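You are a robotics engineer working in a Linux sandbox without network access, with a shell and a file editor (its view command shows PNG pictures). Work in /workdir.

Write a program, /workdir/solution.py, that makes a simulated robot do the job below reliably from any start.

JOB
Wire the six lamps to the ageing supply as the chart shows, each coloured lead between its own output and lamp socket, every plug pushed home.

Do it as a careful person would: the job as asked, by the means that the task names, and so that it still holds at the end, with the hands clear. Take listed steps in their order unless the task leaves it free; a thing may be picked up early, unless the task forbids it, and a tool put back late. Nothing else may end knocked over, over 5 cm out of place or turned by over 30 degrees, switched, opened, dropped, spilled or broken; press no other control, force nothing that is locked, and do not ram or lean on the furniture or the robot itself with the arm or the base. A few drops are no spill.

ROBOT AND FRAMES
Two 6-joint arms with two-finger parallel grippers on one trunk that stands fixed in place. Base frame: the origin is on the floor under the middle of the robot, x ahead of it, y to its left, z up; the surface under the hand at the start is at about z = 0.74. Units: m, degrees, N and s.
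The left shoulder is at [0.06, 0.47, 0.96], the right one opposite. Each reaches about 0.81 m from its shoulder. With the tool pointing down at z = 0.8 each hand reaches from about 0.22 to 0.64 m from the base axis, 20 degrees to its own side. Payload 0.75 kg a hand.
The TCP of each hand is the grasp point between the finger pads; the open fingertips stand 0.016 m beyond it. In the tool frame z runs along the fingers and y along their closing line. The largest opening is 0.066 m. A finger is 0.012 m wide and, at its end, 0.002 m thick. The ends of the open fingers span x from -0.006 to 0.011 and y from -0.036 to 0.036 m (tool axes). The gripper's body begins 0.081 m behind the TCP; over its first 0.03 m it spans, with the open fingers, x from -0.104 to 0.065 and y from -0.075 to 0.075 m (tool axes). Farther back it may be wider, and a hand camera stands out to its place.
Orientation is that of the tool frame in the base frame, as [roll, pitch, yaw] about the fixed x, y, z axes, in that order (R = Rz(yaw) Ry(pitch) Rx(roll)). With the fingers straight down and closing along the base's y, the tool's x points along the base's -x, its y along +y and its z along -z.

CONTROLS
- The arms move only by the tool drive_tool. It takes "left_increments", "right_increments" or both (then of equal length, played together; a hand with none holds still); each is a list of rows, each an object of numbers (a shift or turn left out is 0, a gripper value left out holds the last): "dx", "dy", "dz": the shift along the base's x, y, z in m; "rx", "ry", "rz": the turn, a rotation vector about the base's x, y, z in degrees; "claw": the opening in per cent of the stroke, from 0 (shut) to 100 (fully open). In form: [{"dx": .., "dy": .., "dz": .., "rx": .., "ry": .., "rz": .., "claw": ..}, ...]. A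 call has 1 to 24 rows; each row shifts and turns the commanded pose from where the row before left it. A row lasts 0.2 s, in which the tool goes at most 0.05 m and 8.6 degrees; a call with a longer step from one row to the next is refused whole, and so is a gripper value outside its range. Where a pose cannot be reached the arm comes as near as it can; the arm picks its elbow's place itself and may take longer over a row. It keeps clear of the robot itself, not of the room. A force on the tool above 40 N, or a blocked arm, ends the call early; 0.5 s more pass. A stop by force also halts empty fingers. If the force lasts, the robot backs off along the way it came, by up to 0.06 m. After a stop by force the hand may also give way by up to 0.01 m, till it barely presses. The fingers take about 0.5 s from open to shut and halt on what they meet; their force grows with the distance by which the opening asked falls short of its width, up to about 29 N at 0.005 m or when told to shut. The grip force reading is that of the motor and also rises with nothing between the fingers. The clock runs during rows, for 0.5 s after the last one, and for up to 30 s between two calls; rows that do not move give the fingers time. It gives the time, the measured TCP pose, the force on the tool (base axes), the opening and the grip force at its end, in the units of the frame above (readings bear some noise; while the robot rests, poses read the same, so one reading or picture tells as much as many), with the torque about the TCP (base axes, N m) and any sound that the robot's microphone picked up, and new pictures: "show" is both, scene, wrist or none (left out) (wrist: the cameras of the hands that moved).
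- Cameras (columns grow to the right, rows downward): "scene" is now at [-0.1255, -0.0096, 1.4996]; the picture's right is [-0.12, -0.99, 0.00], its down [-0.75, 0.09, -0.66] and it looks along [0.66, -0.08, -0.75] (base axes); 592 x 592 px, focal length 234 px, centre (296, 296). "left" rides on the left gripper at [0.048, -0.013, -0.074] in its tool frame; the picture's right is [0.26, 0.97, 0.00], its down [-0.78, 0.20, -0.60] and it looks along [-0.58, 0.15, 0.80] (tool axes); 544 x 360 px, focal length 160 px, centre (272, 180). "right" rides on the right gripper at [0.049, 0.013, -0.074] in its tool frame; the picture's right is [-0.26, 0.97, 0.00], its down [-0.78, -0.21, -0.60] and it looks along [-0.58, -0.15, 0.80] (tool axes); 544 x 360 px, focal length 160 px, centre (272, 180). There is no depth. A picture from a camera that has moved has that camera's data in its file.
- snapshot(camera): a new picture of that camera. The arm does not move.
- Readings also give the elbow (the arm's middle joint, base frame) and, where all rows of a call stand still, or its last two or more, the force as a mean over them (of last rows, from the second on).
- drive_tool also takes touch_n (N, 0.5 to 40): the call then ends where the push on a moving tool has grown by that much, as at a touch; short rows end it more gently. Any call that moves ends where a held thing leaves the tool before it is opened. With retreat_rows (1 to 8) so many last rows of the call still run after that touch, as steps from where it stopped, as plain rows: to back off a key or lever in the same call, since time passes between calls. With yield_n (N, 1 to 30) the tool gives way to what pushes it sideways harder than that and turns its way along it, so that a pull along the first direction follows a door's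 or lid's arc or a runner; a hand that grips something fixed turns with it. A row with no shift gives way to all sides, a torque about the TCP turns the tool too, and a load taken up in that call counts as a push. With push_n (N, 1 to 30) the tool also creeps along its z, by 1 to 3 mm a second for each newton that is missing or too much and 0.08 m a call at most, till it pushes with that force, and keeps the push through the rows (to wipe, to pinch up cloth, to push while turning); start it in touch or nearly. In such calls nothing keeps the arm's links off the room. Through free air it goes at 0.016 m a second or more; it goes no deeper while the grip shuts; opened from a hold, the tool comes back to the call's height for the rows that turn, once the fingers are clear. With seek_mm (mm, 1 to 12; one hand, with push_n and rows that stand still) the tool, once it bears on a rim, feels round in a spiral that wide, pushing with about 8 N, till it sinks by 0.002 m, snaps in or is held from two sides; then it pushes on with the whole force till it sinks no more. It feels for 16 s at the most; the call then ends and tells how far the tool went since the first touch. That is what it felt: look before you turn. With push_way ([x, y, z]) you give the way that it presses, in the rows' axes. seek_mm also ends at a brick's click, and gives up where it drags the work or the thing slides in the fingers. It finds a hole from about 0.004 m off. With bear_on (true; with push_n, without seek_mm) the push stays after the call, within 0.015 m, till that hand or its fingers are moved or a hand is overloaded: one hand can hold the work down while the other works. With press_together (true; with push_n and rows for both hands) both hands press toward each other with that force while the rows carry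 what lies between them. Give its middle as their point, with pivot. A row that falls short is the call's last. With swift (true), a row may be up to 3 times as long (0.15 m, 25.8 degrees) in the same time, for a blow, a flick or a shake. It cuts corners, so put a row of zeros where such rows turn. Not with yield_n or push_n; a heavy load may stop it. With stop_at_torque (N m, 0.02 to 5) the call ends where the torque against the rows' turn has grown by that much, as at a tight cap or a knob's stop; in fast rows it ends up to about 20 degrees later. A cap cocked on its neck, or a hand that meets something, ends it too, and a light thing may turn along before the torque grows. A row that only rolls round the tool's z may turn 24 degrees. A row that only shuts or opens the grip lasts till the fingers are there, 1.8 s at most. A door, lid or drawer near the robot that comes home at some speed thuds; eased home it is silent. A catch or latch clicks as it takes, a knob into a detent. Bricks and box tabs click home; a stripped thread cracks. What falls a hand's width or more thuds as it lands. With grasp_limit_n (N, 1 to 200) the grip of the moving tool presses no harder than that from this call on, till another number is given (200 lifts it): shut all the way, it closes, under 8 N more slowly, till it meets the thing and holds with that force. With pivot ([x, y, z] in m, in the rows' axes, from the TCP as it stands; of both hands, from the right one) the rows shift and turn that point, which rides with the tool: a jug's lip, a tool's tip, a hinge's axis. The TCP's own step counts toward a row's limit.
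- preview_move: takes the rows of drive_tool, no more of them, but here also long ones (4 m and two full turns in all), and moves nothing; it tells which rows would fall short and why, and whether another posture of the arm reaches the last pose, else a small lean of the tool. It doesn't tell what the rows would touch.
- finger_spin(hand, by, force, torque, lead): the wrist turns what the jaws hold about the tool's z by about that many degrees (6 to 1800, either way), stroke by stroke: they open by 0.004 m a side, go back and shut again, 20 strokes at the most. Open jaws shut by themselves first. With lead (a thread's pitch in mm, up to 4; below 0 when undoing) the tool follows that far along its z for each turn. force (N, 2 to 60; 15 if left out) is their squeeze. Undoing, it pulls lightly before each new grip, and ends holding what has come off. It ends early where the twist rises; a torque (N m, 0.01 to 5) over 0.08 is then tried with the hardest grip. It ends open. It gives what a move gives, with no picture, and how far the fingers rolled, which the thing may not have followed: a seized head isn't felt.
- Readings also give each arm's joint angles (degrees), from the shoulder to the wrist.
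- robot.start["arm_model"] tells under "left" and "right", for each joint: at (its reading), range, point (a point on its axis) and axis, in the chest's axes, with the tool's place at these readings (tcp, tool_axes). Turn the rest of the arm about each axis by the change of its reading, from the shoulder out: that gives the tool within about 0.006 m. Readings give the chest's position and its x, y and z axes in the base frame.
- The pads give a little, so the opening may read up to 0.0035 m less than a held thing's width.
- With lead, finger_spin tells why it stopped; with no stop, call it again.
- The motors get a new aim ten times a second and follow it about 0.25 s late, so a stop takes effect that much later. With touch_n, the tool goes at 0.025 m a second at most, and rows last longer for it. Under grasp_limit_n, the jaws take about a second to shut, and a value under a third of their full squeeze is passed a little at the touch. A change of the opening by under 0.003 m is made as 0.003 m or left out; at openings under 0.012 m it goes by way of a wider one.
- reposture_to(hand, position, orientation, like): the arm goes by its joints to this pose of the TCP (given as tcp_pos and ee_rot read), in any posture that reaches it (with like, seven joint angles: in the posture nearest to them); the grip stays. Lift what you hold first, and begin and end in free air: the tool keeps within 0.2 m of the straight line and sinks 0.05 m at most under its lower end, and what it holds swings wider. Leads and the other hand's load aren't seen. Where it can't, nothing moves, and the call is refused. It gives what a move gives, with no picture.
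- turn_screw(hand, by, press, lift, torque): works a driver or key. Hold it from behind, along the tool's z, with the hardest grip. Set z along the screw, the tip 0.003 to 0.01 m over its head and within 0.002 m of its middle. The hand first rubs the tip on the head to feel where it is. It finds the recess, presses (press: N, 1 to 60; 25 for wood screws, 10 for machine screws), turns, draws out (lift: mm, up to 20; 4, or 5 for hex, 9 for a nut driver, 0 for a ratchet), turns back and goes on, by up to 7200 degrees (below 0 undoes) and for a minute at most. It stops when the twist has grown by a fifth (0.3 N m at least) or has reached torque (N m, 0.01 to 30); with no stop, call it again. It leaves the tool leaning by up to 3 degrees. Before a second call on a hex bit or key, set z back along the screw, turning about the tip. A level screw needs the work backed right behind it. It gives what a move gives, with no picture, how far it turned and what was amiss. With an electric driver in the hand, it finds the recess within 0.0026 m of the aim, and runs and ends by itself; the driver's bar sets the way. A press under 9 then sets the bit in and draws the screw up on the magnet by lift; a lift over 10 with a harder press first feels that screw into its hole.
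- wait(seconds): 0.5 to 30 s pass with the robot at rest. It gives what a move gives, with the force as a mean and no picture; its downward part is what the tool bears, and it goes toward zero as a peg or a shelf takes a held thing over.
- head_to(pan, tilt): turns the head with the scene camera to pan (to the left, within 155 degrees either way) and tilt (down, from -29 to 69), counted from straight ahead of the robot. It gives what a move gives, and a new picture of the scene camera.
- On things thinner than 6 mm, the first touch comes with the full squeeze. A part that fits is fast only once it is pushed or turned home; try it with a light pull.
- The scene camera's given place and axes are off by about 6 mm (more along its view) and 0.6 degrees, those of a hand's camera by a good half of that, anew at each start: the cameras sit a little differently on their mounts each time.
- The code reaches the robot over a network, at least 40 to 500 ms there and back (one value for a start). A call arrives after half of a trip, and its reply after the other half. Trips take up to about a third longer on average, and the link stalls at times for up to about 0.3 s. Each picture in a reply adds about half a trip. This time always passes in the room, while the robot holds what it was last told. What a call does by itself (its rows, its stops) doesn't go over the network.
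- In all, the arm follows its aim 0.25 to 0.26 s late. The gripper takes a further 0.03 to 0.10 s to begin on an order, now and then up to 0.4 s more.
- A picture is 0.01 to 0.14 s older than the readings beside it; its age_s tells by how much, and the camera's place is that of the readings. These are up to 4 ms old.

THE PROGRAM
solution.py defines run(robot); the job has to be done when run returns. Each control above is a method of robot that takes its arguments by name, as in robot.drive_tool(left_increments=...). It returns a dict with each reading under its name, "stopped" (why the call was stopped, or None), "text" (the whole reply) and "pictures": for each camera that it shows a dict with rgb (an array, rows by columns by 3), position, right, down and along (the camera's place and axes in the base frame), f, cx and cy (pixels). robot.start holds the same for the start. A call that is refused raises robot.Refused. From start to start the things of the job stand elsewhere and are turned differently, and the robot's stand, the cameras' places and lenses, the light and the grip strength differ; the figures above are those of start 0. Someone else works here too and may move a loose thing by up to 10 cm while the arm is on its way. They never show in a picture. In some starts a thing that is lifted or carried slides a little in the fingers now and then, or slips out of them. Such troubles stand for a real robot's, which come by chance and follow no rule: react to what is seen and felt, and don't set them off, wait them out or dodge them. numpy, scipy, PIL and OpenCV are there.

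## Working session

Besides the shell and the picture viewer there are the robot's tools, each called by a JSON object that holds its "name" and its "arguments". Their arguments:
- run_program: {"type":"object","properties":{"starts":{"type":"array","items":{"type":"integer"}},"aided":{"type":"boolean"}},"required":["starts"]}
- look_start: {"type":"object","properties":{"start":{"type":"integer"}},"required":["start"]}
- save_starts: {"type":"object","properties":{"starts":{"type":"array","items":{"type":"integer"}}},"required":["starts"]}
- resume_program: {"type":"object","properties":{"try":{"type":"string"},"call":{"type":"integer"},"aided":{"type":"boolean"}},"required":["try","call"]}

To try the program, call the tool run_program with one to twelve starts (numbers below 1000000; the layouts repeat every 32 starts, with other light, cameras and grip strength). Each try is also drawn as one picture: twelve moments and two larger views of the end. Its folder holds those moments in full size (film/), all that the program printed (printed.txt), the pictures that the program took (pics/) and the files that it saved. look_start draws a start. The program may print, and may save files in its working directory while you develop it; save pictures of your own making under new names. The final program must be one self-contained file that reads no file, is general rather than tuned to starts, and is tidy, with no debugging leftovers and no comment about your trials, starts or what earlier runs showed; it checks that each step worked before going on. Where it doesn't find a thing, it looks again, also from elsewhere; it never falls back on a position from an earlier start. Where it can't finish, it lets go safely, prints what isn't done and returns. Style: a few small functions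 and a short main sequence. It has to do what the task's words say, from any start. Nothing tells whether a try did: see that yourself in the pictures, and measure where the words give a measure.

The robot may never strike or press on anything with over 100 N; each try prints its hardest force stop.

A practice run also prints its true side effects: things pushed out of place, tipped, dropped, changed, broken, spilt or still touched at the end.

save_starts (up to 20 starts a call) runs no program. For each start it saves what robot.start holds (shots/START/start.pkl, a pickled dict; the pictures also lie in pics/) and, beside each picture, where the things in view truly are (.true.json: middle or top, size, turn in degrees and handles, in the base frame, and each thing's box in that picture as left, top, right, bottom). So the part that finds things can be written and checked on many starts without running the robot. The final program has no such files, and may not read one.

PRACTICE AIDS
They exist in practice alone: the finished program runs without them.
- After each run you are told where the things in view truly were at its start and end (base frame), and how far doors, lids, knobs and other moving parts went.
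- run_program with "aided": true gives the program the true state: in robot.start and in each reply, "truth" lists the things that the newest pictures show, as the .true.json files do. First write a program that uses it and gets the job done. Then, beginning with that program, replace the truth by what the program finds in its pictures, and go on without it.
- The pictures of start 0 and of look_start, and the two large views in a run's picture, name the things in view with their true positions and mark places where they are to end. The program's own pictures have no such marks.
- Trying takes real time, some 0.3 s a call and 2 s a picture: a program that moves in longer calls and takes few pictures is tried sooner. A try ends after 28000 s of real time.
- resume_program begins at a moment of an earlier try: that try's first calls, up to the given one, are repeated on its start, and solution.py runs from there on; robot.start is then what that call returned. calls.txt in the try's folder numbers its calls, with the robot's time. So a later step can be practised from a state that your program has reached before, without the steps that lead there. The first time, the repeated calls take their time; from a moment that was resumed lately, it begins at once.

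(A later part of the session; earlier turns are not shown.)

View /tmp/a.png

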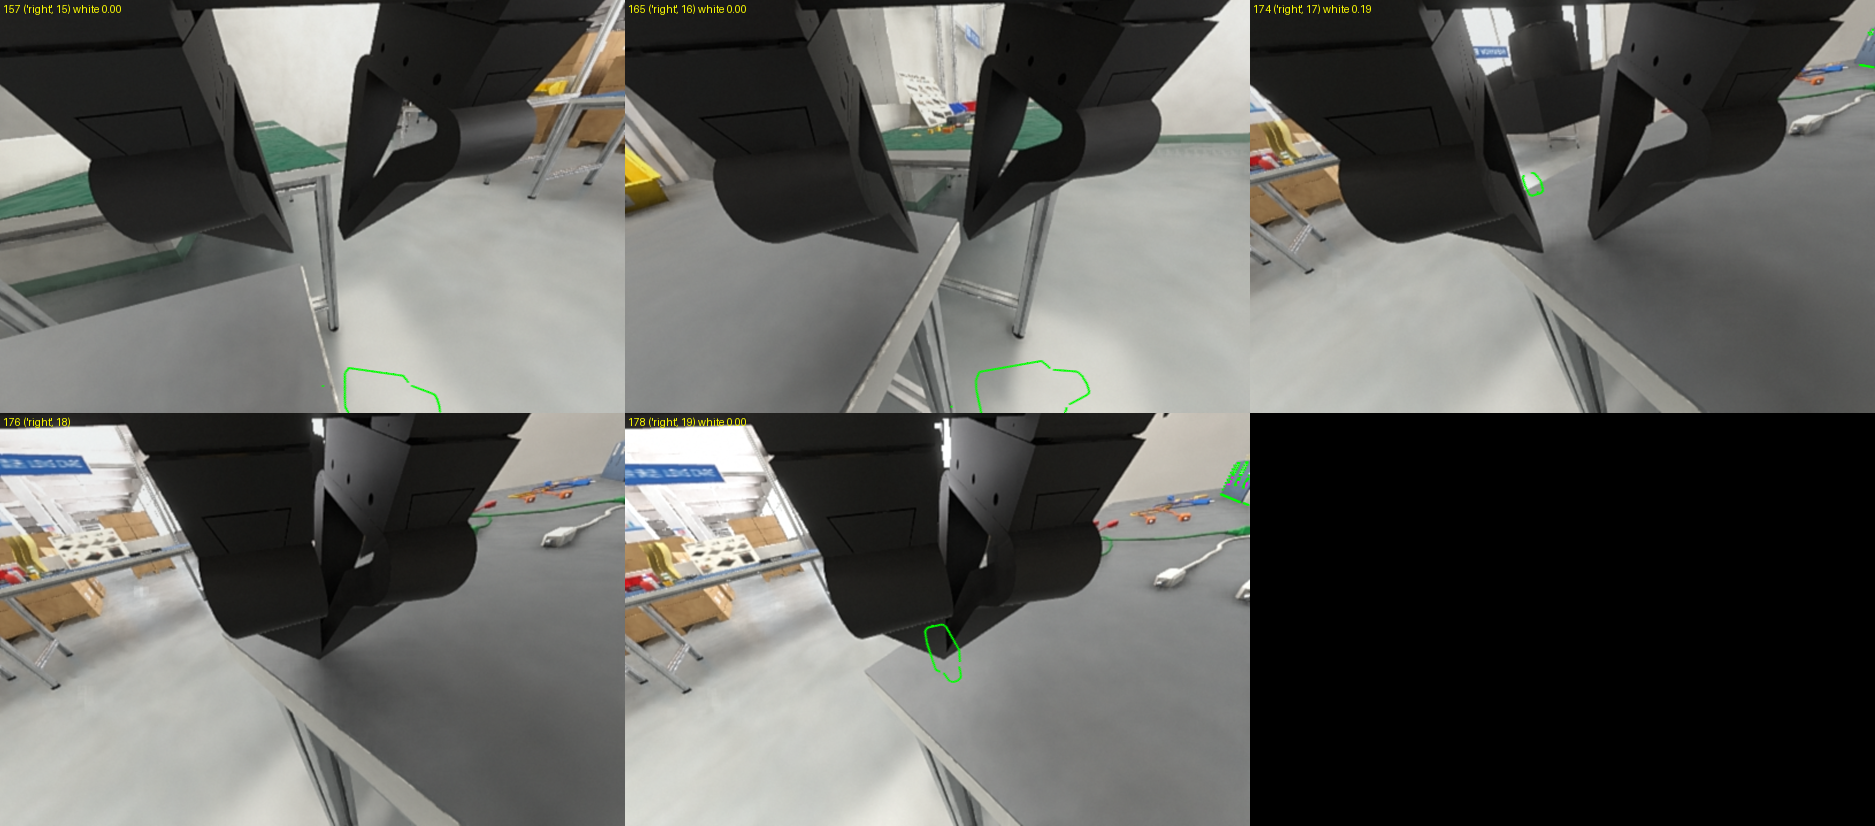

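```bash
cd /workdir && ls -la . src exp dev && cat src/10_geom.py src/20_view.py
```

```text
.:
total 80
drwxr-xr-x  9 agent agent  4096 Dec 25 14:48 .
drwxr-xr-x 22 root  root   4096 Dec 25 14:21 ..
-rwxr-xr-x  1 agent agent   206 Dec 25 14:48 build.sh
drwxr-xr-x  2 agent agent  4096 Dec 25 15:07 dev
drwxr-xr-x  2 agent agent  4096 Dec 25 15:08 exp
drwxr-xr-x  2 agent agent  4096 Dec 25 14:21 pics
drwxr-xr-x 11 agent agent  4096 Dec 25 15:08 runs
drwxr-xr-x 34 agent agent  4096 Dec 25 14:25 shots
-rw-r--r--  1 agent agent 36485 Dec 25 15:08 solution.py
drwxr-xr-x  2 agent agent  4096 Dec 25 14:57 src
drwxr-xr-x  3 agent agent  4096 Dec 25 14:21 start0

dev:
total 132
drwxr-xr-x 2 agent agent  4096 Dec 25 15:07 .
drwxr-xr-x 9 agent agent  4096 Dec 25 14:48 ..
-rw-r--r-- 1 agent agent   730 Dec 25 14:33 an1.py
-rw-r--r-- 1 agent agent   799 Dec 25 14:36 an2.py
-rw-r--r-- 1 agent agent   826 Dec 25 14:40 an3.py
-rw-r--r-- 1 agent agent  2129 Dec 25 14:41 an4.py
-rw-r--r-- 1 agent agent  2106 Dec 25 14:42 an5.py
-rw-r--r-- 1 agent agent  1949 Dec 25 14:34 base.py
-rw-r--r-- 1 agent agent  1798 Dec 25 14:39 cal1.py
-rw-r--r-- 1 agent agent  3947 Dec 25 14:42 cal2.py
-rw-r--r-- 1 agent agent   600 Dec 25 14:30 geo.py
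-rw-r--r-- 1 agent agent  1658 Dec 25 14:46 hook.py
-rw-r--r-- 1 agent agent  1251 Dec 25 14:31 kin.py
-rw-r--r-- 1 agent agent  2252 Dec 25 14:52 lib.py
-rw-r--r-- 1 agent agent   893 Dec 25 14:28 mont.py
-rw-r--r-- 1 agent agent  7112 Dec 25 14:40 panel.py
-rw-r--r-- 1 agent agent  4629 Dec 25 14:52 plugfit.py
-rw-r--r-- 1 agent agent   518 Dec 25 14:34 rect.py
-rw-r--r-- 1 agent agent  1108 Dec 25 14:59 show.py
-rw-r--r-- 1 agent agent 10490 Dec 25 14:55 stations.pkl
-rw-r--r-- 1 agent agent   356 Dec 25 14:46 t1.py
-rw-r--r-- 1 agent agent   427 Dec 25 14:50 t2.py
-rw-r--r-- 1 agent agent   171 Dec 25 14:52 t3.py
-rw-r--r-- 1 agent agent  1553 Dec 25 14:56 t4.py
-rw-r--r-- 1 agent agent   746 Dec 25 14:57 t5.py
-rw-r--r-- 1 agent agent   422 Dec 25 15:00 t6.py
-rw-r--r-- 1 agent agent  1436 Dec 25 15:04 t7.py
-rw-r--r-- 1 agent agent   536 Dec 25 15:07 t8.py
-rw-r--r-- 1 agent agent  1038 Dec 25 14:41 zoom.py

exp:
total 36
drwxr-xr-x 2 agent agent 4096 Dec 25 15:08 .
drwxr-xr-x 9 agent agent 4096 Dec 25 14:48 ..
-rw-r--r-- 1 agent agent 5675 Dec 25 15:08 common.py
-rw-r--r-- 1 agent agent  889 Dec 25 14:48 e1.py
-rw-r--r-- 1 agent agent 1083 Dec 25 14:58 e2.py
-rw-r--r-- 1 agent agent 1505 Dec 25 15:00 e3.py
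-rw-r--r-- 1 agent agent 1557 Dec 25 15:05 e4.py
-rw-r--r-- 1 agent agent  440 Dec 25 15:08 e5.py

src:
total 44
drwxr-xr-x 2 agent agent  4096 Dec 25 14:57 .
drwxr-xr-x 9 agent agent  4096 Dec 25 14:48 ..
-rw-r--r-- 1 agent agent  2396 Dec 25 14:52 10_geom.py
-rw-r--r-- 1 agent agent  9406 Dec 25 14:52 20_view.py
-rw-r--r-- 1 agent agent  5909 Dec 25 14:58 25_plug.py
-rw-r--r-- 1 agent agent 11001 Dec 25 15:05 30_arm.py
"""Wire six lamps to the ageing supply.

All places are in the station's frame: the origin lies on the bench under the middle of the
supply's front, x points into the supply, y to the left and z up. Lengths are in metres.
"""
import itertools

import cv2
import numpy as np
from scipy.ndimage import gaussian_filter1d
from scipy.spatial.transform import Rotation

MM = 0.001
BENCH_Z = 0.74
SOCKET_Z = 38.1 * MM
SOCKET_Y = dict(zip("123456ABCDEF", MM * np.array(
    [125, 75, 25, -25, -75, -125, 414.4, 320.2, 226.1, -226.1, -320.2, -414.4])))


class Trouble(Exception):
    """A step did not work; the caller may look again and retry."""


# ---------------------------------------------------------------- geometry

def rotation(vector):
    return cv2.Rodrigues(np.array(vector, float))[0]


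def rotvec(matrix):
    return Rotation.from_matrix(matrix).as_rotvec()


def frame(place=(0, 0, 0), turn=np.eye(3)):
    pose = np.eye(4)
    pose[:3, :3], pose[:3, 3] = turn, place
    return pose


def turned(axis, degrees):
    return frame(turn=rotation(np.eye(3)["xyz".index(axis)] * np.radians(degrees)))


def apply(pose, points):
    return np.asarray(points) @ pose[:3, :3].T + pose[:3, 3]


def nudged(pose, step):
    """The pose shifted by step[:3] and turned about its own origin by step[3:]."""
    return frame(pose[:3, 3] + step[:3], rotation(step[3:]) @ pose[:3, :3])


def gap(pose, goal):
    """The step that nudges pose onto goal."""
    return np.r_[goal[:3, 3] - pose[:3, 3], rotvec(goal[:3, :3] @ pose[:3, :3].T)]


def shifted(pose, x=0.0, y=0.0, z=0.0):
    return frame((x, y, z)) @ pose


def slopes(function, size):
    """Numerical derivative at zero, with the argument's index last."""
    base = function(np.zeros(size))
    return np.stack([(function(step) - base) / 1e-5 for step in 1e-5 * np.eye(size)], -1)


def spread(shift, turn):
    """Covariance of a pose from its deviations in mm and degrees."""
    return np.diag(np.r_[np.ones(3) * shift * MM, np.radians(np.ones(3) * turn)] ** 2)


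def unit(vectors):
    return vectors / (np.linalg.norm(vectors, axis=-1, keepdims=True) + 1e-12)


def tool_pose(place, heading=0.0, tilt=0.0, lean=0.0):
    """Fingers down, tilted towards the heading and leant about it."""
    return (frame(place) @ turned("z", heading) @ turned("x", lean) @ turned("y", -tilt)
            @ frame(turn=np.diag([-1.0, 1.0, -1.0])))


# ---------------------------------------------------------------- pictures

class View:
    """A picture and the pose of its camera."""

    def __init__(self, picture, pose=None):
        self.rgb = picture["rgb"].astype(np.float32)
        self.focal = picture["f"]
        self.centre = np.array([picture["cx"], picture["cy"]])
        axes = np.array([picture["right"], picture["down"], picture["along"]]).T
        self.stated = frame(picture["position"], Rotation.from_matrix(axes).as_matrix())
        self.pose = self.stated if pose is None else pose
        self.hidden = np.zeros(self.rgb.shape[:2], np.float32)

    def project(self, points, pose=None):
        pose = self.pose if pose is None else pose
        local = (points - pose[:3, 3]) @ pose[:3, :3]
        return self.centre + self.focal * local[..., :2] / np.maximum(local[..., 2:], 0.005)

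    def clear(self, pixels):
        """Which pixels lie in the picture and beside the fingers."""
        return sample(self.hidden, pixels[None], outside=1)[0] < 0.01


def sample(image, pixels, outside=0, how=cv2.INTER_LINEAR):
    maps = np.clip(pixels - 0.5, -100, 2000).astype(np.float32)
    return cv2.remap(image, maps[..., 0], maps[..., 1], how, borderValue=(outside,) * 3)


def edge_normals(view, points, outward):
    """Pixels of edge points and the edges' normals there; outward is (tangent, side)."""
    pixels = view.project(points)
    tangent = unit(view.project(points + 1e-4 * outward[0]) - pixels)
    normal = tangent[:, ::-1] * [-1, 1]
    side = view.project(points + 1e-4 * outward[1]) - pixels
    return pixels, normal * np.sign((normal * side).sum(1))[:, None]


def find_edges(image, pixels, normals, reach, line=False):
    """Search along the normals for a rise in brightness, or for a dark line.

    Returns the pixels found and the strength there, 0 where there is no peak."""
    steps = np.arange(-reach - 3, reach + 3.01, 0.25)
    path = pixels[:, None] + normals[:, None] * steps[:, None]
    beside = normals[:, None, ::-1] * [-0.8, 0.8]
    profile = sum(sample(image, path + k * beside, how=cv2.INTER_CUBIC) for k in (-1, 0, 1)) / 3
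    if line:
        response = 24 * gaussian_filter1d(profile, 3.5, axis=1, order=2)
    else:
        response = 4 * gaussian_filter1d(profile, 2.5, axis=1, order=1)
    left, mid, right = response[:, 11:-13], response[:, 12:-12], response[:, 13:-11]
    steps = steps[12:-12]
    peaks = np.where((mid > left) & (mid >= right), mid, 0)
    best = (peaks * np.exp(-0.5 * (steps / reach) ** 2)).argmax(1)
    at = np.arange(len(pixels)), best
    bend = np.minimum(left[at] - 2 * mid[at] + right[at], -1e-6)
    offset = steps[best] + 0.125 * np.clip((left[at] - right[at]) / bend, -1, 1)
    return pixels + normals * offset[:, None], peaks[at]


def robust_step(misses, slope, offset, covariance, scale, noise=0.5):
    """Least squares on pixel misses with outliers damped and a prior centred on -offset."""
    prior = np.linalg.inv(covariance)
    step = np.zeros(len(prior))
    for _ in range(8):
        weight = 1 / (1 + ((misses + slope @ step) / scale) ** 2) ** 2 / noise ** 2
        information = slope.T @ (slope * weight[:, None]) + prior
        step = -np.linalg.solve(information, slope.T @ (weight * misses) + prior @ offset)
    return step, np.linalg.inv(information)


# ---------------------------------------------------------------- the station's front

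def front_edges():
    """Edge points on the front: place, way towards the brighter side, and whether on a ring."""
    rows = []

    def line(a, b, bright, count, x=0.0):
        for t in (np.arange(count) + 0.5) / count:
            rows.append((x, *(np.array(a) * (1 - t) + np.array(b) * t), 0, *bright, 0))

    def label(y0, y1, z0, z1, inward, count):
        line((y0 + 3, z0), (y1 - 3, z0), (0, inward), count, -0.4)
        line((y0 + 3, z1), (y1 - 3, z1), (0, -inward), count, -0.4)
        line((y0, z0 + 3), (y0, z1 - 3), (inward, 0), 4, -0.4)
        line((y1, z0 + 3), (y1, z1 - 3), (-inward, 0), 4, -0.4)

    for name, y in SOCKET_Y.items():
        for angle in np.arange(20) * np.pi / 10:
            c, s = np.cos(angle), np.sin(angle)
            rows.append((0, y / MM + 9.3 * c, SOCKET_Z / MM + 9.3 * s, 0, c, s, 1))
        if name.isalpha():
            label(y / MM - 13.35, y / MM + 13.35, 53.85, 80.55, 1, 4)
    label(-29.5, 139.6, 82.95, 95.6, -1, 24)
    label(-129.45, -80.6, 82.6, 95.8, -1, 6)
    line((-158, 1.1), (158, 1.1), (0, 1), 40)
    for side in (1, -1):
        line((185 * side, 0), (456 * side, 0), (0, -1), 32)
        line((461.2 * side, 8), (461.2 * side, 80), (side, 0), 8)
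    rows = np.array(rows)
    return rows[:, :3] * MM, rows[:, 3:6], rows[:, 6] > 0


FRONT_POINTS, FRONT_SIDES, FRONT_RINGS = front_edges()


def fit_front(view, covariance, centre, reaches, use=True):
    """Refine view.pose on the front's edges. Returns its covariance, and for each
    edge point whether it should show and whether it was found."""
    tangents = np.cross(FRONT_SIDES, [1, 0, 0])
    for reach in reaches:
        pixels, normals = edge_normals(view, FRONT_POINTS, (tangents, FRONT_SIDES))
        steps, rises = find_edges(view.rgb[..., 0].copy(), pixels, normals, reach)
        lines, depths = find_edges(view.rgb[..., 2].copy(), pixels, normals, reach, line=True)
        found = np.where(FRONT_RINGS[:, None], lines, steps)
        shows = use & view.clear(pixels + 2 * normals) & view.clear(pixels - 2 * normals)
        seen = shows & (np.where(FRONT_RINGS, depths, rises) > 5)

        def misses(step):
            return ((view.project(FRONT_POINTS, nudged(view.pose, step)) - found) * normals).sum(1)

        step, left = robust_step(misses(np.zeros(6))[seen], slopes(misses, 6)[seen],
                                 gap(centre, view.pose), covariance, reach / 3, noise=1.0)
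        view.pose = nudged(view.pose, step)
    return left, shows, seen & (np.abs(misses(np.zeros(6))) < 0.7)


def find_rings(view):
    """Pixels of the socket rings, and whether each lies on a blue rack."""
    y, z = np.meshgrid(np.arange(-0.54, 0.54, MM), np.arange(-0.03, 0.11, MM))
    pixels = view.project(np.stack([0 * y, y, z], -1))
    front = sample(view.rgb, pixels, how=cv2.INTER_CUBIC)
    r = np.hypot(*np.mgrid[-13:14, -13:14]).astype(np.float32)
    score = np.max([cv2.matchTemplate(
        front[..., 2], -np.maximum(np.exp(-(r - size) ** 2 / 4), 1.3 * np.exp(-r ** 2 / 11.5)),
        cv2.TM_CCOEFF_NORMED) for size in (8.3, 9.3, 10.4)], 0)
    peaks = tuple(np.argwhere((score > 0.55) & (score == cv2.dilate(score, np.ones((21, 21))))).T + 13)
    colour = cv2.blur(front, (21, 21))[peaks]
    return pixels[peaks], colour[:, 2] > 1.35 * colour[:, 0]


def match_rings(view, covariance):
    """Set view.pose roughly by the pairing of rings with sockets that explains most of them."""
    rings, blue = find_rings(view)
    sockets = np.array([(0, y, SOCKET_Z) for y in SOCKET_Y.values()])
    pixels = view.project(sockets)
    slope = slopes(lambda step: view.project(sockets, nudged(view.pose, step)), 6)
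    prior = np.linalg.inv(covariance)
    pairs = [(i, k) for i in range(len(rings)) for k in range(12)
             if blue[i] == (k > 5) and np.linalg.norm(rings[i] - pixels[k]) < 80]
    best = (0, np.zeros(6))
    for chosen in itertools.combinations(pairs, 2):
        if chosen[0][0] == chosen[1][0] or chosen[0][1] == chosen[1][1]:
            continue
        for within in (12, 6, 4):
            a = np.vstack([slope[k] for _, k in chosen])
            b = np.concatenate([rings[i] - pixels[k] for i, k in chosen])
            step = np.linalg.solve(a.T @ a + prior, a.T @ b)
            moved = pixels + slope @ step
            chosen = [(i, k) for i, k in pairs if np.linalg.norm(rings[i] - moved[k]) < within] or chosen
        best = max(best, (len(chosen) - 0.1 * step @ prior @ step, step), key=lambda b: b[0])
    view.pose = nudged(view.pose, best[1])


def locate_station(view):
    """The station's pose in the base frame, from a scene picture; sets view.pose in its frame."""
    red, _, blue = np.moveaxis(cv2.GaussianBlur(view.rgb, (0, 0), 0.8), -1, 0)
    blueness = np.clip((blue - red) / (blue + red + 10) * 5 - 0.5, 0, 1)
    rack = np.linspace(0.19, 0.45, 12)
    probes = [(0, side * y, z, weight) for side in (1, -1) for y, z, weight in
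              [(y, 0.01, 1) for y in rack] + [(y, -0.012, -1) for y in rack] +
              [(y, z, w) for y, w in ((0.155, -1), (0.19, 1), (0.45, 1), (0.475, -1)) for z in (0.02, 0.04, 0.06)]]
    probes = np.array(probes)
    x, y = (a.ravel() for a in np.meshgrid(np.arange(0.4, 0.72, 0.005), np.arange(-0.25, 0.25, 0.005)))
    places = np.c_[x, y, 0 * x + BENCH_Z]
    options = []
    for yaw in np.arange(-12, 12.1, 1.0):
        points = places[:, None] + apply(turned("z", yaw), probes[:, :3])
        score = sample(blueness, view.project(points, view.stated)) @ probes[:, 3]
        options.append((score.max() - 0.05 * abs(yaw), tuple(places[score.argmax()]), yaw))
    score, place, yaw = max(options)
    if score < 15:
        raise Trouble("the lamp racks are not in view")
    station = frame(place) @ turned("z", yaw)
    view.pose = np.linalg.inv(station) @ view.stated
    fit_front(view, spread(np.array([15, 15, 5]), np.array([0.6, 0.6, 1.5])), view.pose,
              (2, 2, 1.5, 1.5, 1), ~FRONT_RINGS)
    return station
```

```bash
cd /workdir && cat src/25_plug.py src/30_arm.py
```

```text
# ---------------------------------------------------------------- plugs

HUES = {"red": 0, "orange": 23.5, "yellow": 48, "green": 136, "blue": -147, "white": None}
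PIN = 10 * MM
LYING_Z = 6.5 * MM
PLUG_PARTS = [  # body and cone; the pin starts at the origin and runs along x
    MM * np.array([(x, u * a, v * b) for x, half, cut in ((0, 4.65, 1.2), (-1.75, 6.4, 2), (-25.4, 6.4, 2), (-27.2, 4.65, 1.2))
                   for u in (1, -1) for v in (1, -1) for a, b in ((half, half - cut), (half - cut, half))]),
    MM * np.array([(x, r * np.cos(a), r * np.sin(a)) for x, r in ((-27.2, 4.9), (-37.1, 3))
                   for a in (np.arange(8) + 0.5) * np.pi / 4])]
PLUG_PROBES = np.array(  # along the plug, across the line of sight (mm), weight
    [(x, y, 1 / 9) for x in (-5, -13, -21) for y in (-3.5, 0, 3.5)] + [(x, 0, 0.1) for x in (-32, -41, -48)] +
    [(x, y, -1 / 10) for x in (-5, -13, -21) for y in (-12, 12)] + [(-43, y, -0.15) for y in (-8, 8)] +
    [(x, y, -0.15) for x, y in ((11, -4), (11, 4), (16, 0), (21, 0))])


def colourness(view, colour, strict=False):
    """How strongly each pixel has a lead's colour: about 1 on a plug and 0 on the bench."""
    x, y = np.meshgrid(np.arange(-0.29, 0, 0.005), np.arange(-0.55, 0.55, 0.005))
    bench = sample(view.rgb, view.project(np.stack([x, y, 0 * x], -1))).reshape(-1, 3)
    bench = bench[bench.min(1) > 60]
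    rgb = view.rgb / (np.median(bench, 0) if len(bench) > 20 else 130)
    red, green, blue = np.moveaxis(rgb, -1, 0)
    chroma = red - (green + blue) / 2 + 0.866j * (green - blue)
    if HUES[colour] is None:
        amount = (rgb.mean(-1) - 1.05) / 0.6 - np.abs(chroma)
    else:
        chroma = chroma * np.exp(-1j * np.radians(HUES[colour])) / (0.7 if colour == "green" else 1)
        width = np.radians(13 if 0 <= HUES[colour] < 60 else 30)
        amount = chroma.real * (np.exp(-(np.angle(chroma) / width) ** 4) if strict else 1)
    return (np.clip(amount, 0, 1) if strict else amount).astype(np.float32)


def lying(x, y, heading):
    return frame((x, y, LYING_Z)) @ turned("z", heading)


def heading_of(plug):
    return np.degrees(np.arctan2(plug[1, 0], plug[0, 0]))


def middle_of(plug):
    return apply(plug, (-13 * MM, 0, 0))


def search_plugs(view, colour, count=4):
    """Likely poses of plugs that lie on the bench, each with a score, the best first."""
    amount = colourness(view, colour, strict=True) * (1 - view.hidden)
    x, y = np.meshgrid(np.arange(-0.36, -0.006, 2 * MM), np.arange(-0.66, 0.66, 2 * MM))
    places = np.stack([x, y, 0 * x + LYING_Z], -1)
    thick = cv2.blur(sample(amount, view.project(places)), (5, 5))
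    places = places[thick > max(0.3, np.sort(thick.ravel())[-3000])]
    if not len(places):
        return []
    scores, headings = [], np.arange(-180, 180, 7.5)
    for heading in headings:
        axis = turned("z", heading)[:3, 0]
        across = unit(np.cross(places - view.pose[:3, 3], axis))
        probes = places[:, None] + MM * ((PLUG_PROBES[:, :1] + 13) * axis + PLUG_PROBES[:, 1:2] * across[:, None])
        scores.append(sample(amount, view.project(probes)) @ PLUG_PROBES[:, 2])
    best, headings = np.max(scores, 0), headings[np.argmax(scores, 0)]
    found = []
    while len(found) < count and best.max() > 0.3:
        k = best.argmax()
        plug = lying(*places[k, :2], headings[k]) @ frame((13 * MM, 0, 0))
        found.append((best[k], plug))
        along, beside, _ = apply(np.linalg.inv(plug), places).T
        best[(np.abs(along + 20 * MM) < 30 * MM) & (np.abs(beside) < 11 * MM)] = 0
    return found


def plug_outline(view, plug):
    """Points on a plug's outline, in its own frame, and the inward normals in the picture."""
    corners = [view.project(apply(plug, part)).astype(np.float32) for part in PLUG_PARTS]
    hulls = [cv2.convexHull(pixels, returnPoints=False)[:, 0] for pixels in corners]
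    points, normals = [np.zeros((0, 3))], [np.zeros((0, 2))]
    for k, (part, pixels, hull) in enumerate(zip(PLUG_PARTS, corners, hulls)):
        other = corners[1 - k][hulls[1 - k]]
        for a, b in zip(hull, np.roll(hull, -1)):
            edge = pixels[b] - pixels[a]
            normal = unit(edge[::-1] * [1, -1])
            count = min(round(np.linalg.norm(edge) / 1.5), 40)
            for t in (np.arange(count) + 0.5) / max(count, 1):
                if cv2.pointPolygonTest(other, (pixels[a] + t * edge).tolist(), True) < -1.5:
                    points.append([part[a] + t * (part[b] - part[a])])
                    normals.append([normal * np.sign(normal @ (pixels.mean(0) - pixels[a]))])
    return np.vstack(points), np.vstack(normals)


def fit_plug(view, colour, plug, covariance, reaches=(4, 3, 2, 1.5)):
    """Refine a plug's pose on its outline; the covariance is in the plug's own axes.

    Returns the pose and the share of the visible outline that was found."""
    amount, start = 100 * colourness(view, colour), plug
    for reach in reaches:
        points, normals = plug_outline(view, plug)
        pixels = view.project(apply(plug, points))
        shows = view.clear(pixels - 2 * normals) & view.clear(pixels) if len(points) else np.zeros(0, bool)
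        if shows.sum() < 15:
            return plug, 0.0
        found, rises = find_edges(amount, pixels, normals, reach)
        seen = shows & (rises > 8)

        def misses(step):
            return ((view.project(apply(plug @ nudged(np.eye(4), step), points)) - found) * normals).sum(1)

        step, _ = robust_step(misses(np.zeros(6))[seen], slopes(misses, 6)[seen],
                              gap(np.eye(4), np.linalg.inv(start) @ plug), covariance, reach / 2.5)
        plug = plug @ nudged(np.eye(4), step)
    share = (seen & (np.abs(misses(np.zeros(6))) < 0.8)).sum() / shows.sum()
    note("fit", dict(colour=colour, pose=view.pose, plug=plug, start=start, share=share, hidden=view.hidden > 0))  #DEV
    return plug, share

# ---------------------------------------------------------------- fingers

FINGER_EDGES = MM * np.array([[(6.8, 0.2, 17.2), (-1.7, 0.0, 16.9)], [(-1.7, 0.0, 16.9), (-13.1, 3.3, -14.1)],
                              [(7.8, 2.1, 17.5), (14.0, 16.0, -13.7)]])
FINGER_HULLS = [MM * np.array(hull) for hull in (
    [(6.8, 0, 17.2), (-1.7, 0, 17), (7.8, 2.1, 17.5), (-13, 3.3, -14), (-16, 3, -57), (22, 2.5, -44), (20, 28, -40)],
    [(22, 2.5, -44), (29, 2.5, -53), (27, 2.5, -62), (22, 24, -41), (28, 22, -52), (27, 22, -62), (-14, 3, -60)],
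    [(26, 3, -62), (26, 3, -69), (26, 24, -62), (26, 24, -69), (-9, 3, -62), (-9, 3, -69)])]


def on_finger(points, side, opening):
    return points * [1, side, 1] + [0, side * opening / 2, 0]


def finger_mask(view, mount, opening):
    mask = np.zeros(view.rgb.shape[:2], np.uint8)
    for side, hull in itertools.product((1, -1), FINGER_HULLS):
        pixels = view.project(on_finger(hull, side, opening), mount) - 0.5
        cv2.fillConvexPoly(mask, cv2.convexHull(np.round(pixels * 8).astype(np.int32)), 1, shift=3)
    return mask.astype(np.float32)


def fit_mount(view, opening):
    """Shift view.pose, the camera's pose on the tool, till the fingertips lie where they show."""
    rows = []
    for side, (edge, count) in itertools.product((1, -1), zip(FINGER_EDGES, (4, 10, 10))):
        a, b = on_finger(edge, side, opening)
        for t in np.linspace(0.25, 0.75 if count < 10 else 1, count):
            point = a + t * (b - a)
            rows.append((point, unit(b - a), unit(point - on_finger(np.array([4, 2, 0]) * MM, side, opening))))
    points, *outward = np.moveaxis(np.array(rows), 1, 0)
    grey = view.rgb.max(-1)
    soft = np.minimum(cv2.GaussianBlur(grey, (0, 0), 1), 110)
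    pixels, normals = edge_normals(view, points, outward)
    span = np.arange(-14, 14.1) * MM
    shifts = np.stack(np.meshgrid(span, span, span[::2]), -1).reshape(-1, 3) @ view.pose[:3, :3].T
    moved = view.project(points - shifts[:, None])
    contrast = sample(soft, moved + 1.5 * normals) - sample(soft, moved - 1.5 * normals)
    view.pose = shifted(view.pose, *shifts[contrast.sum(1).argmax()])
    for reach in (3, 2, 1.5):
        pixels, normals = edge_normals(view, points, outward)
        found, rises = find_edges(grey, pixels, normals, reach)

        def misses(step):
            return ((view.project(points - step) - found) * normals).sum(1)[rises > 8]

        step, _ = robust_step(misses(np.zeros(3)), slopes(misses, 3), np.zeros(3), np.eye(3) * 1e-4, reach / 3)
        view.pose = shifted(view.pose, *step)
    return (np.abs(misses(step * 0)) < 0.8).sum() > 0.7 * len(points)


# ---------------------------------------------------------------- arms

JOINTS = [0, 1, 3, 4, 5, 6]
ROW_KEYS = ("dx", "dy", "dz", "rx", "ry", "rz")
FULL_OPENING = 66 * MM


class Arm:
    """One arm: its kinematics, a running calibration against the station, and its moves.

    The calibration is a Kalman filter over the joints' zero errors (6), the base's pose (6),
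    the camera's turn on its mount (3) and a local rest error (6) that fades as the hand travels.
    """
    REST_ERROR = spread(0.7, 0.15)

    def __init__(self, robot, name, reply):
        self.robot, self.name = robot, name
        self.side = 1 if name == "left" else -1
        model, chest = robot.start["arm_model"][name], np.array(robot.start["chest position"])
        self.zero = np.radians(np.array(model["at"])[JOINTS])
        self.limits = np.radians(np.array(model["range"])[JOINTS]).T
        self.pivots = np.array(model["point"])[JOINTS] + chest
        self.axes = unit(np.array(model["axis"])[JOINTS])
        self.tcp = frame(model["tcp"] + chest, Rotation.from_matrix(np.array(model["tool_axes"]).T).as_matrix())
        self.base = frame((0, 0, -BENCH_Z))
        self.errors = np.zeros(21)
        self.doubt = np.diag(np.r_[np.radians([1, 1, 1, 2.5, 2.5, 2.5]) ** 2, np.diag(spread(
            np.array([15, 15, 3]), np.array([0.2, 0.2, 0.7]))), np.radians([0.35] * 3) ** 2, np.diag(self.REST_ERROR)])
        self.friction = np.radians([0.11, 0.62, 0.34, 0.26, 0.28, 0.25])
        self.lag = np.zeros(6)
        self.read(reply)
        self.mount = np.linalg.inv(self.chain(self.q)[0]) @ View(robot.start["pictures"][name]).stated
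        self.fixed_at = self.pose

    def chain(self, q):
        """The tool's pose in the base frame at these joint angles, and its Jacobian."""
        pose, pivots, axes = np.eye(4), [], []
        for pivot, axis, angle in zip(self.pivots, self.axes, q - self.zero):
            pivots.append(apply(pose, pivot))
            axes.append(pose[:3, :3] @ axis)
            turn = rotation(axis * angle)
            pose = pose @ frame(pivot - turn @ pivot, turn)
        pose = pose @ self.tcp
        return pose, np.c_[np.cross(axes, pose[:3, 3] - np.array(pivots)), axes].T

    def solve(self, goal, q):
        """Joint angles near q that put the chain at goal, and by how much they miss."""
        for _ in range(40):
            pose, jacobian = self.chain(q)
            miss = gap(pose, goal)
            if np.abs(miss).max() < 1e-5:
                break
            step = np.linalg.solve(jacobian.T @ jacobian + 1e-5 * np.eye(6), jacobian.T @ miss)
            q = np.clip(q + step * min(1, 0.4 / np.abs(step).max()), *self.limits)
        return q, np.abs(miss).max()

    def true_pose(self, q, errors=None):
        errors = self.errors if errors is None else errors
        return nudged(nudged(self.base, errors[6:12]) @ self.chain(q + errors[:6])[0], errors[15:])

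    def joints_for(self, goal, near):
        base = nudged(self.base, self.errors[6:12])
        q, miss = self.solve(np.linalg.inv(base) @ nudged(goal, -self.errors[15:]), near + self.errors[:6])
        return q - self.errors[:6], miss

    @property
    def pose(self):
        return self.true_pose(self.q)

    def camera(self, errors=None):
        errors = self.errors if errors is None else errors
        return self.true_pose(self.q, errors) @ self.mount @ frame(turn=rotation(errors[12:15]))

    def read(self, reply):
        self.reply = reply
        turn = Rotation.from_euler("xyz", reply[self.name + "_ee_rot"], degrees=True).as_matrix()
        q = np.radians(np.array(reply[self.name + "_joint angles"])[JOINTS])
        pose, jacobian = self.chain(q)
        weights = np.array([1e4] * 3 + [1e3] * 3)
        a = jacobian * weights[:, None]
        miss = gap(pose, frame(reply[self.name + "_tcp_pos"], turn)) * weights
        self.q = q + np.linalg.solve(a.T @ a + 1e6 * np.eye(6), a.T @ miss)
        self.opening = reply[self.name + "_grip_width"]

    def drive(self, rows, **options):
        self.read(self.robot.drive_tool(**{self.name + "_increments": rows}, **options))
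        return self.reply

    def path(self, goals, stride=0.03, swing=6.0):
        """Joint angles along straight lines through the goals."""
        pose, qs = self.pose, [self.q]
        for goal in goals:
            step = gap(pose, goal)
            count = int(max(np.linalg.norm(step[:3]) / stride, np.degrees(np.linalg.norm(step[3:])) / swing)) + 1
            for k in range(count):
                qs.append(self.joints_for(nudged(pose, step * (k + 1) / count), qs[-1])[0])
            pose = goal
        return qs

    def follow(self, qs, **options):
        """Drive through joint angles, leading each joint by the lag that its friction causes."""
        start, lag, rows = self.q, self.lag, []
        aim = self.chain(start + lag)[0]
        for before, q in zip(qs, qs[1:]):
            lag = np.where(np.abs(q - before) > 1e-4, np.sign(q - before) * self.friction, lag)
            step = gap(aim, self.chain(q + lag)[0])
            aim = nudged(aim, step)
            step[3:] = np.degrees(step[3:])
            count = int(max(np.linalg.norm(step[:3]) / 0.045, np.linalg.norm(step[3:]) / 8)) + 1
            rows += [dict(zip(ROW_KEYS, (step / count).tolist()))] * count
        for k in range(0, len(rows), 24):
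            if self.drive(rows[k:k + 24], **options)["stopped"]:
                break
        moved = self.q - start
        stuck = (np.abs(moved) < np.radians(0.06)) & (np.abs(qs[-1] - start) < np.radians(1.5))
        self.lag = np.clip(np.where(stuck, lag + qs[-1] - self.q, lag), -self.friction, self.friction)
        return not self.reply["stopped"]

    def move(self, *goals, stride=0.03):
        if not self.follow(self.path(goals, stride)):
            raise Trouble(f"the {self.name} arm was stopped: {self.reply['stopped']}")

    def settle(self, goal, within=0.6 * MM, tries=6):
        """Creep onto a nearby pose; tells whether the hand got there."""
        for attempt in range(tries + 1):
            miss = gap(self.pose, goal)
            if np.linalg.norm(miss[:3]) < within and np.linalg.norm(miss[3:]) < np.radians(1.2):
                return True
            if attempt < tries:
                step = self.joints_for(goal, self.q)[0] - self.q
                self.follow([self.q, self.q + step * (np.abs(step) > np.radians([0.03, 0.03, 0.05, 0.1, 0.1, 0.2]))])
                say('settle', gap(self.pose, goal) * np.r_[1000, 1000, 1000, 57.3, 57.3, 57.3])  #DEV
        return False

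    def grip(self, opening):
        self.drive([{"claw": 100 * opening / FULL_OPENING}, {}])

    def look(self):
        reply = self.robot.snapshot(camera=self.name)
        if self.name + "_tcp_pos" in reply:
            self.read(reply)
        view = View(reply["pictures"][self.name], self.camera())
        view.hidden = finger_mask(view, np.linalg.inv(self.pose) @ view.pose, self.opening)
        return view

    def calibrate(self, view):
        """Correct the calibration by the station's front in this picture; tells if it was seen."""
        travel = gap(self.fixed_at, self.pose)
        keep = np.exp(-np.linalg.norm(travel[:3]) / 0.15 - np.linalg.norm(travel[3:]) / 0.7)
        fade = np.r_[np.ones(15), np.full(6, keep)]
        self.errors, self.doubt = self.errors * fade, self.doubt * np.outer(fade, fade)
        self.doubt[15:, 15:] += (1 - keep ** 2) * self.REST_ERROR + spread(0.1, 0.02)
        self.fixed_at = self.pose
        view.pose = expected = self.camera()
        slope = slopes(lambda step: gap(expected, self.camera(self.errors + step)), 21)
        doubt = slope @ self.doubt @ slope.T
        lost = np.trace(doubt[:3, :3]) > (7 * MM) ** 2
        if lost:
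            match_rings(view, doubt)
        left, shows, found = fit_front(view, doubt, expected, (5, 4, 3, 2, 1.5) if lost else (4, 3, 2, 1.5))
        good = found.sum() >= max(150 if lost else 25, 0.5 * shows.sum())
        note("calibrate", self, view, expected, shows, found, good)  #DEV
        if good:
            gain = self.doubt @ slope.T @ np.linalg.inv(doubt)
            self.errors = self.errors + gain @ gap(expected, view.pose)
            self.doubt = self.doubt - gain @ (doubt - left) @ gain.T
        view.pose = self.camera()
        return good
```

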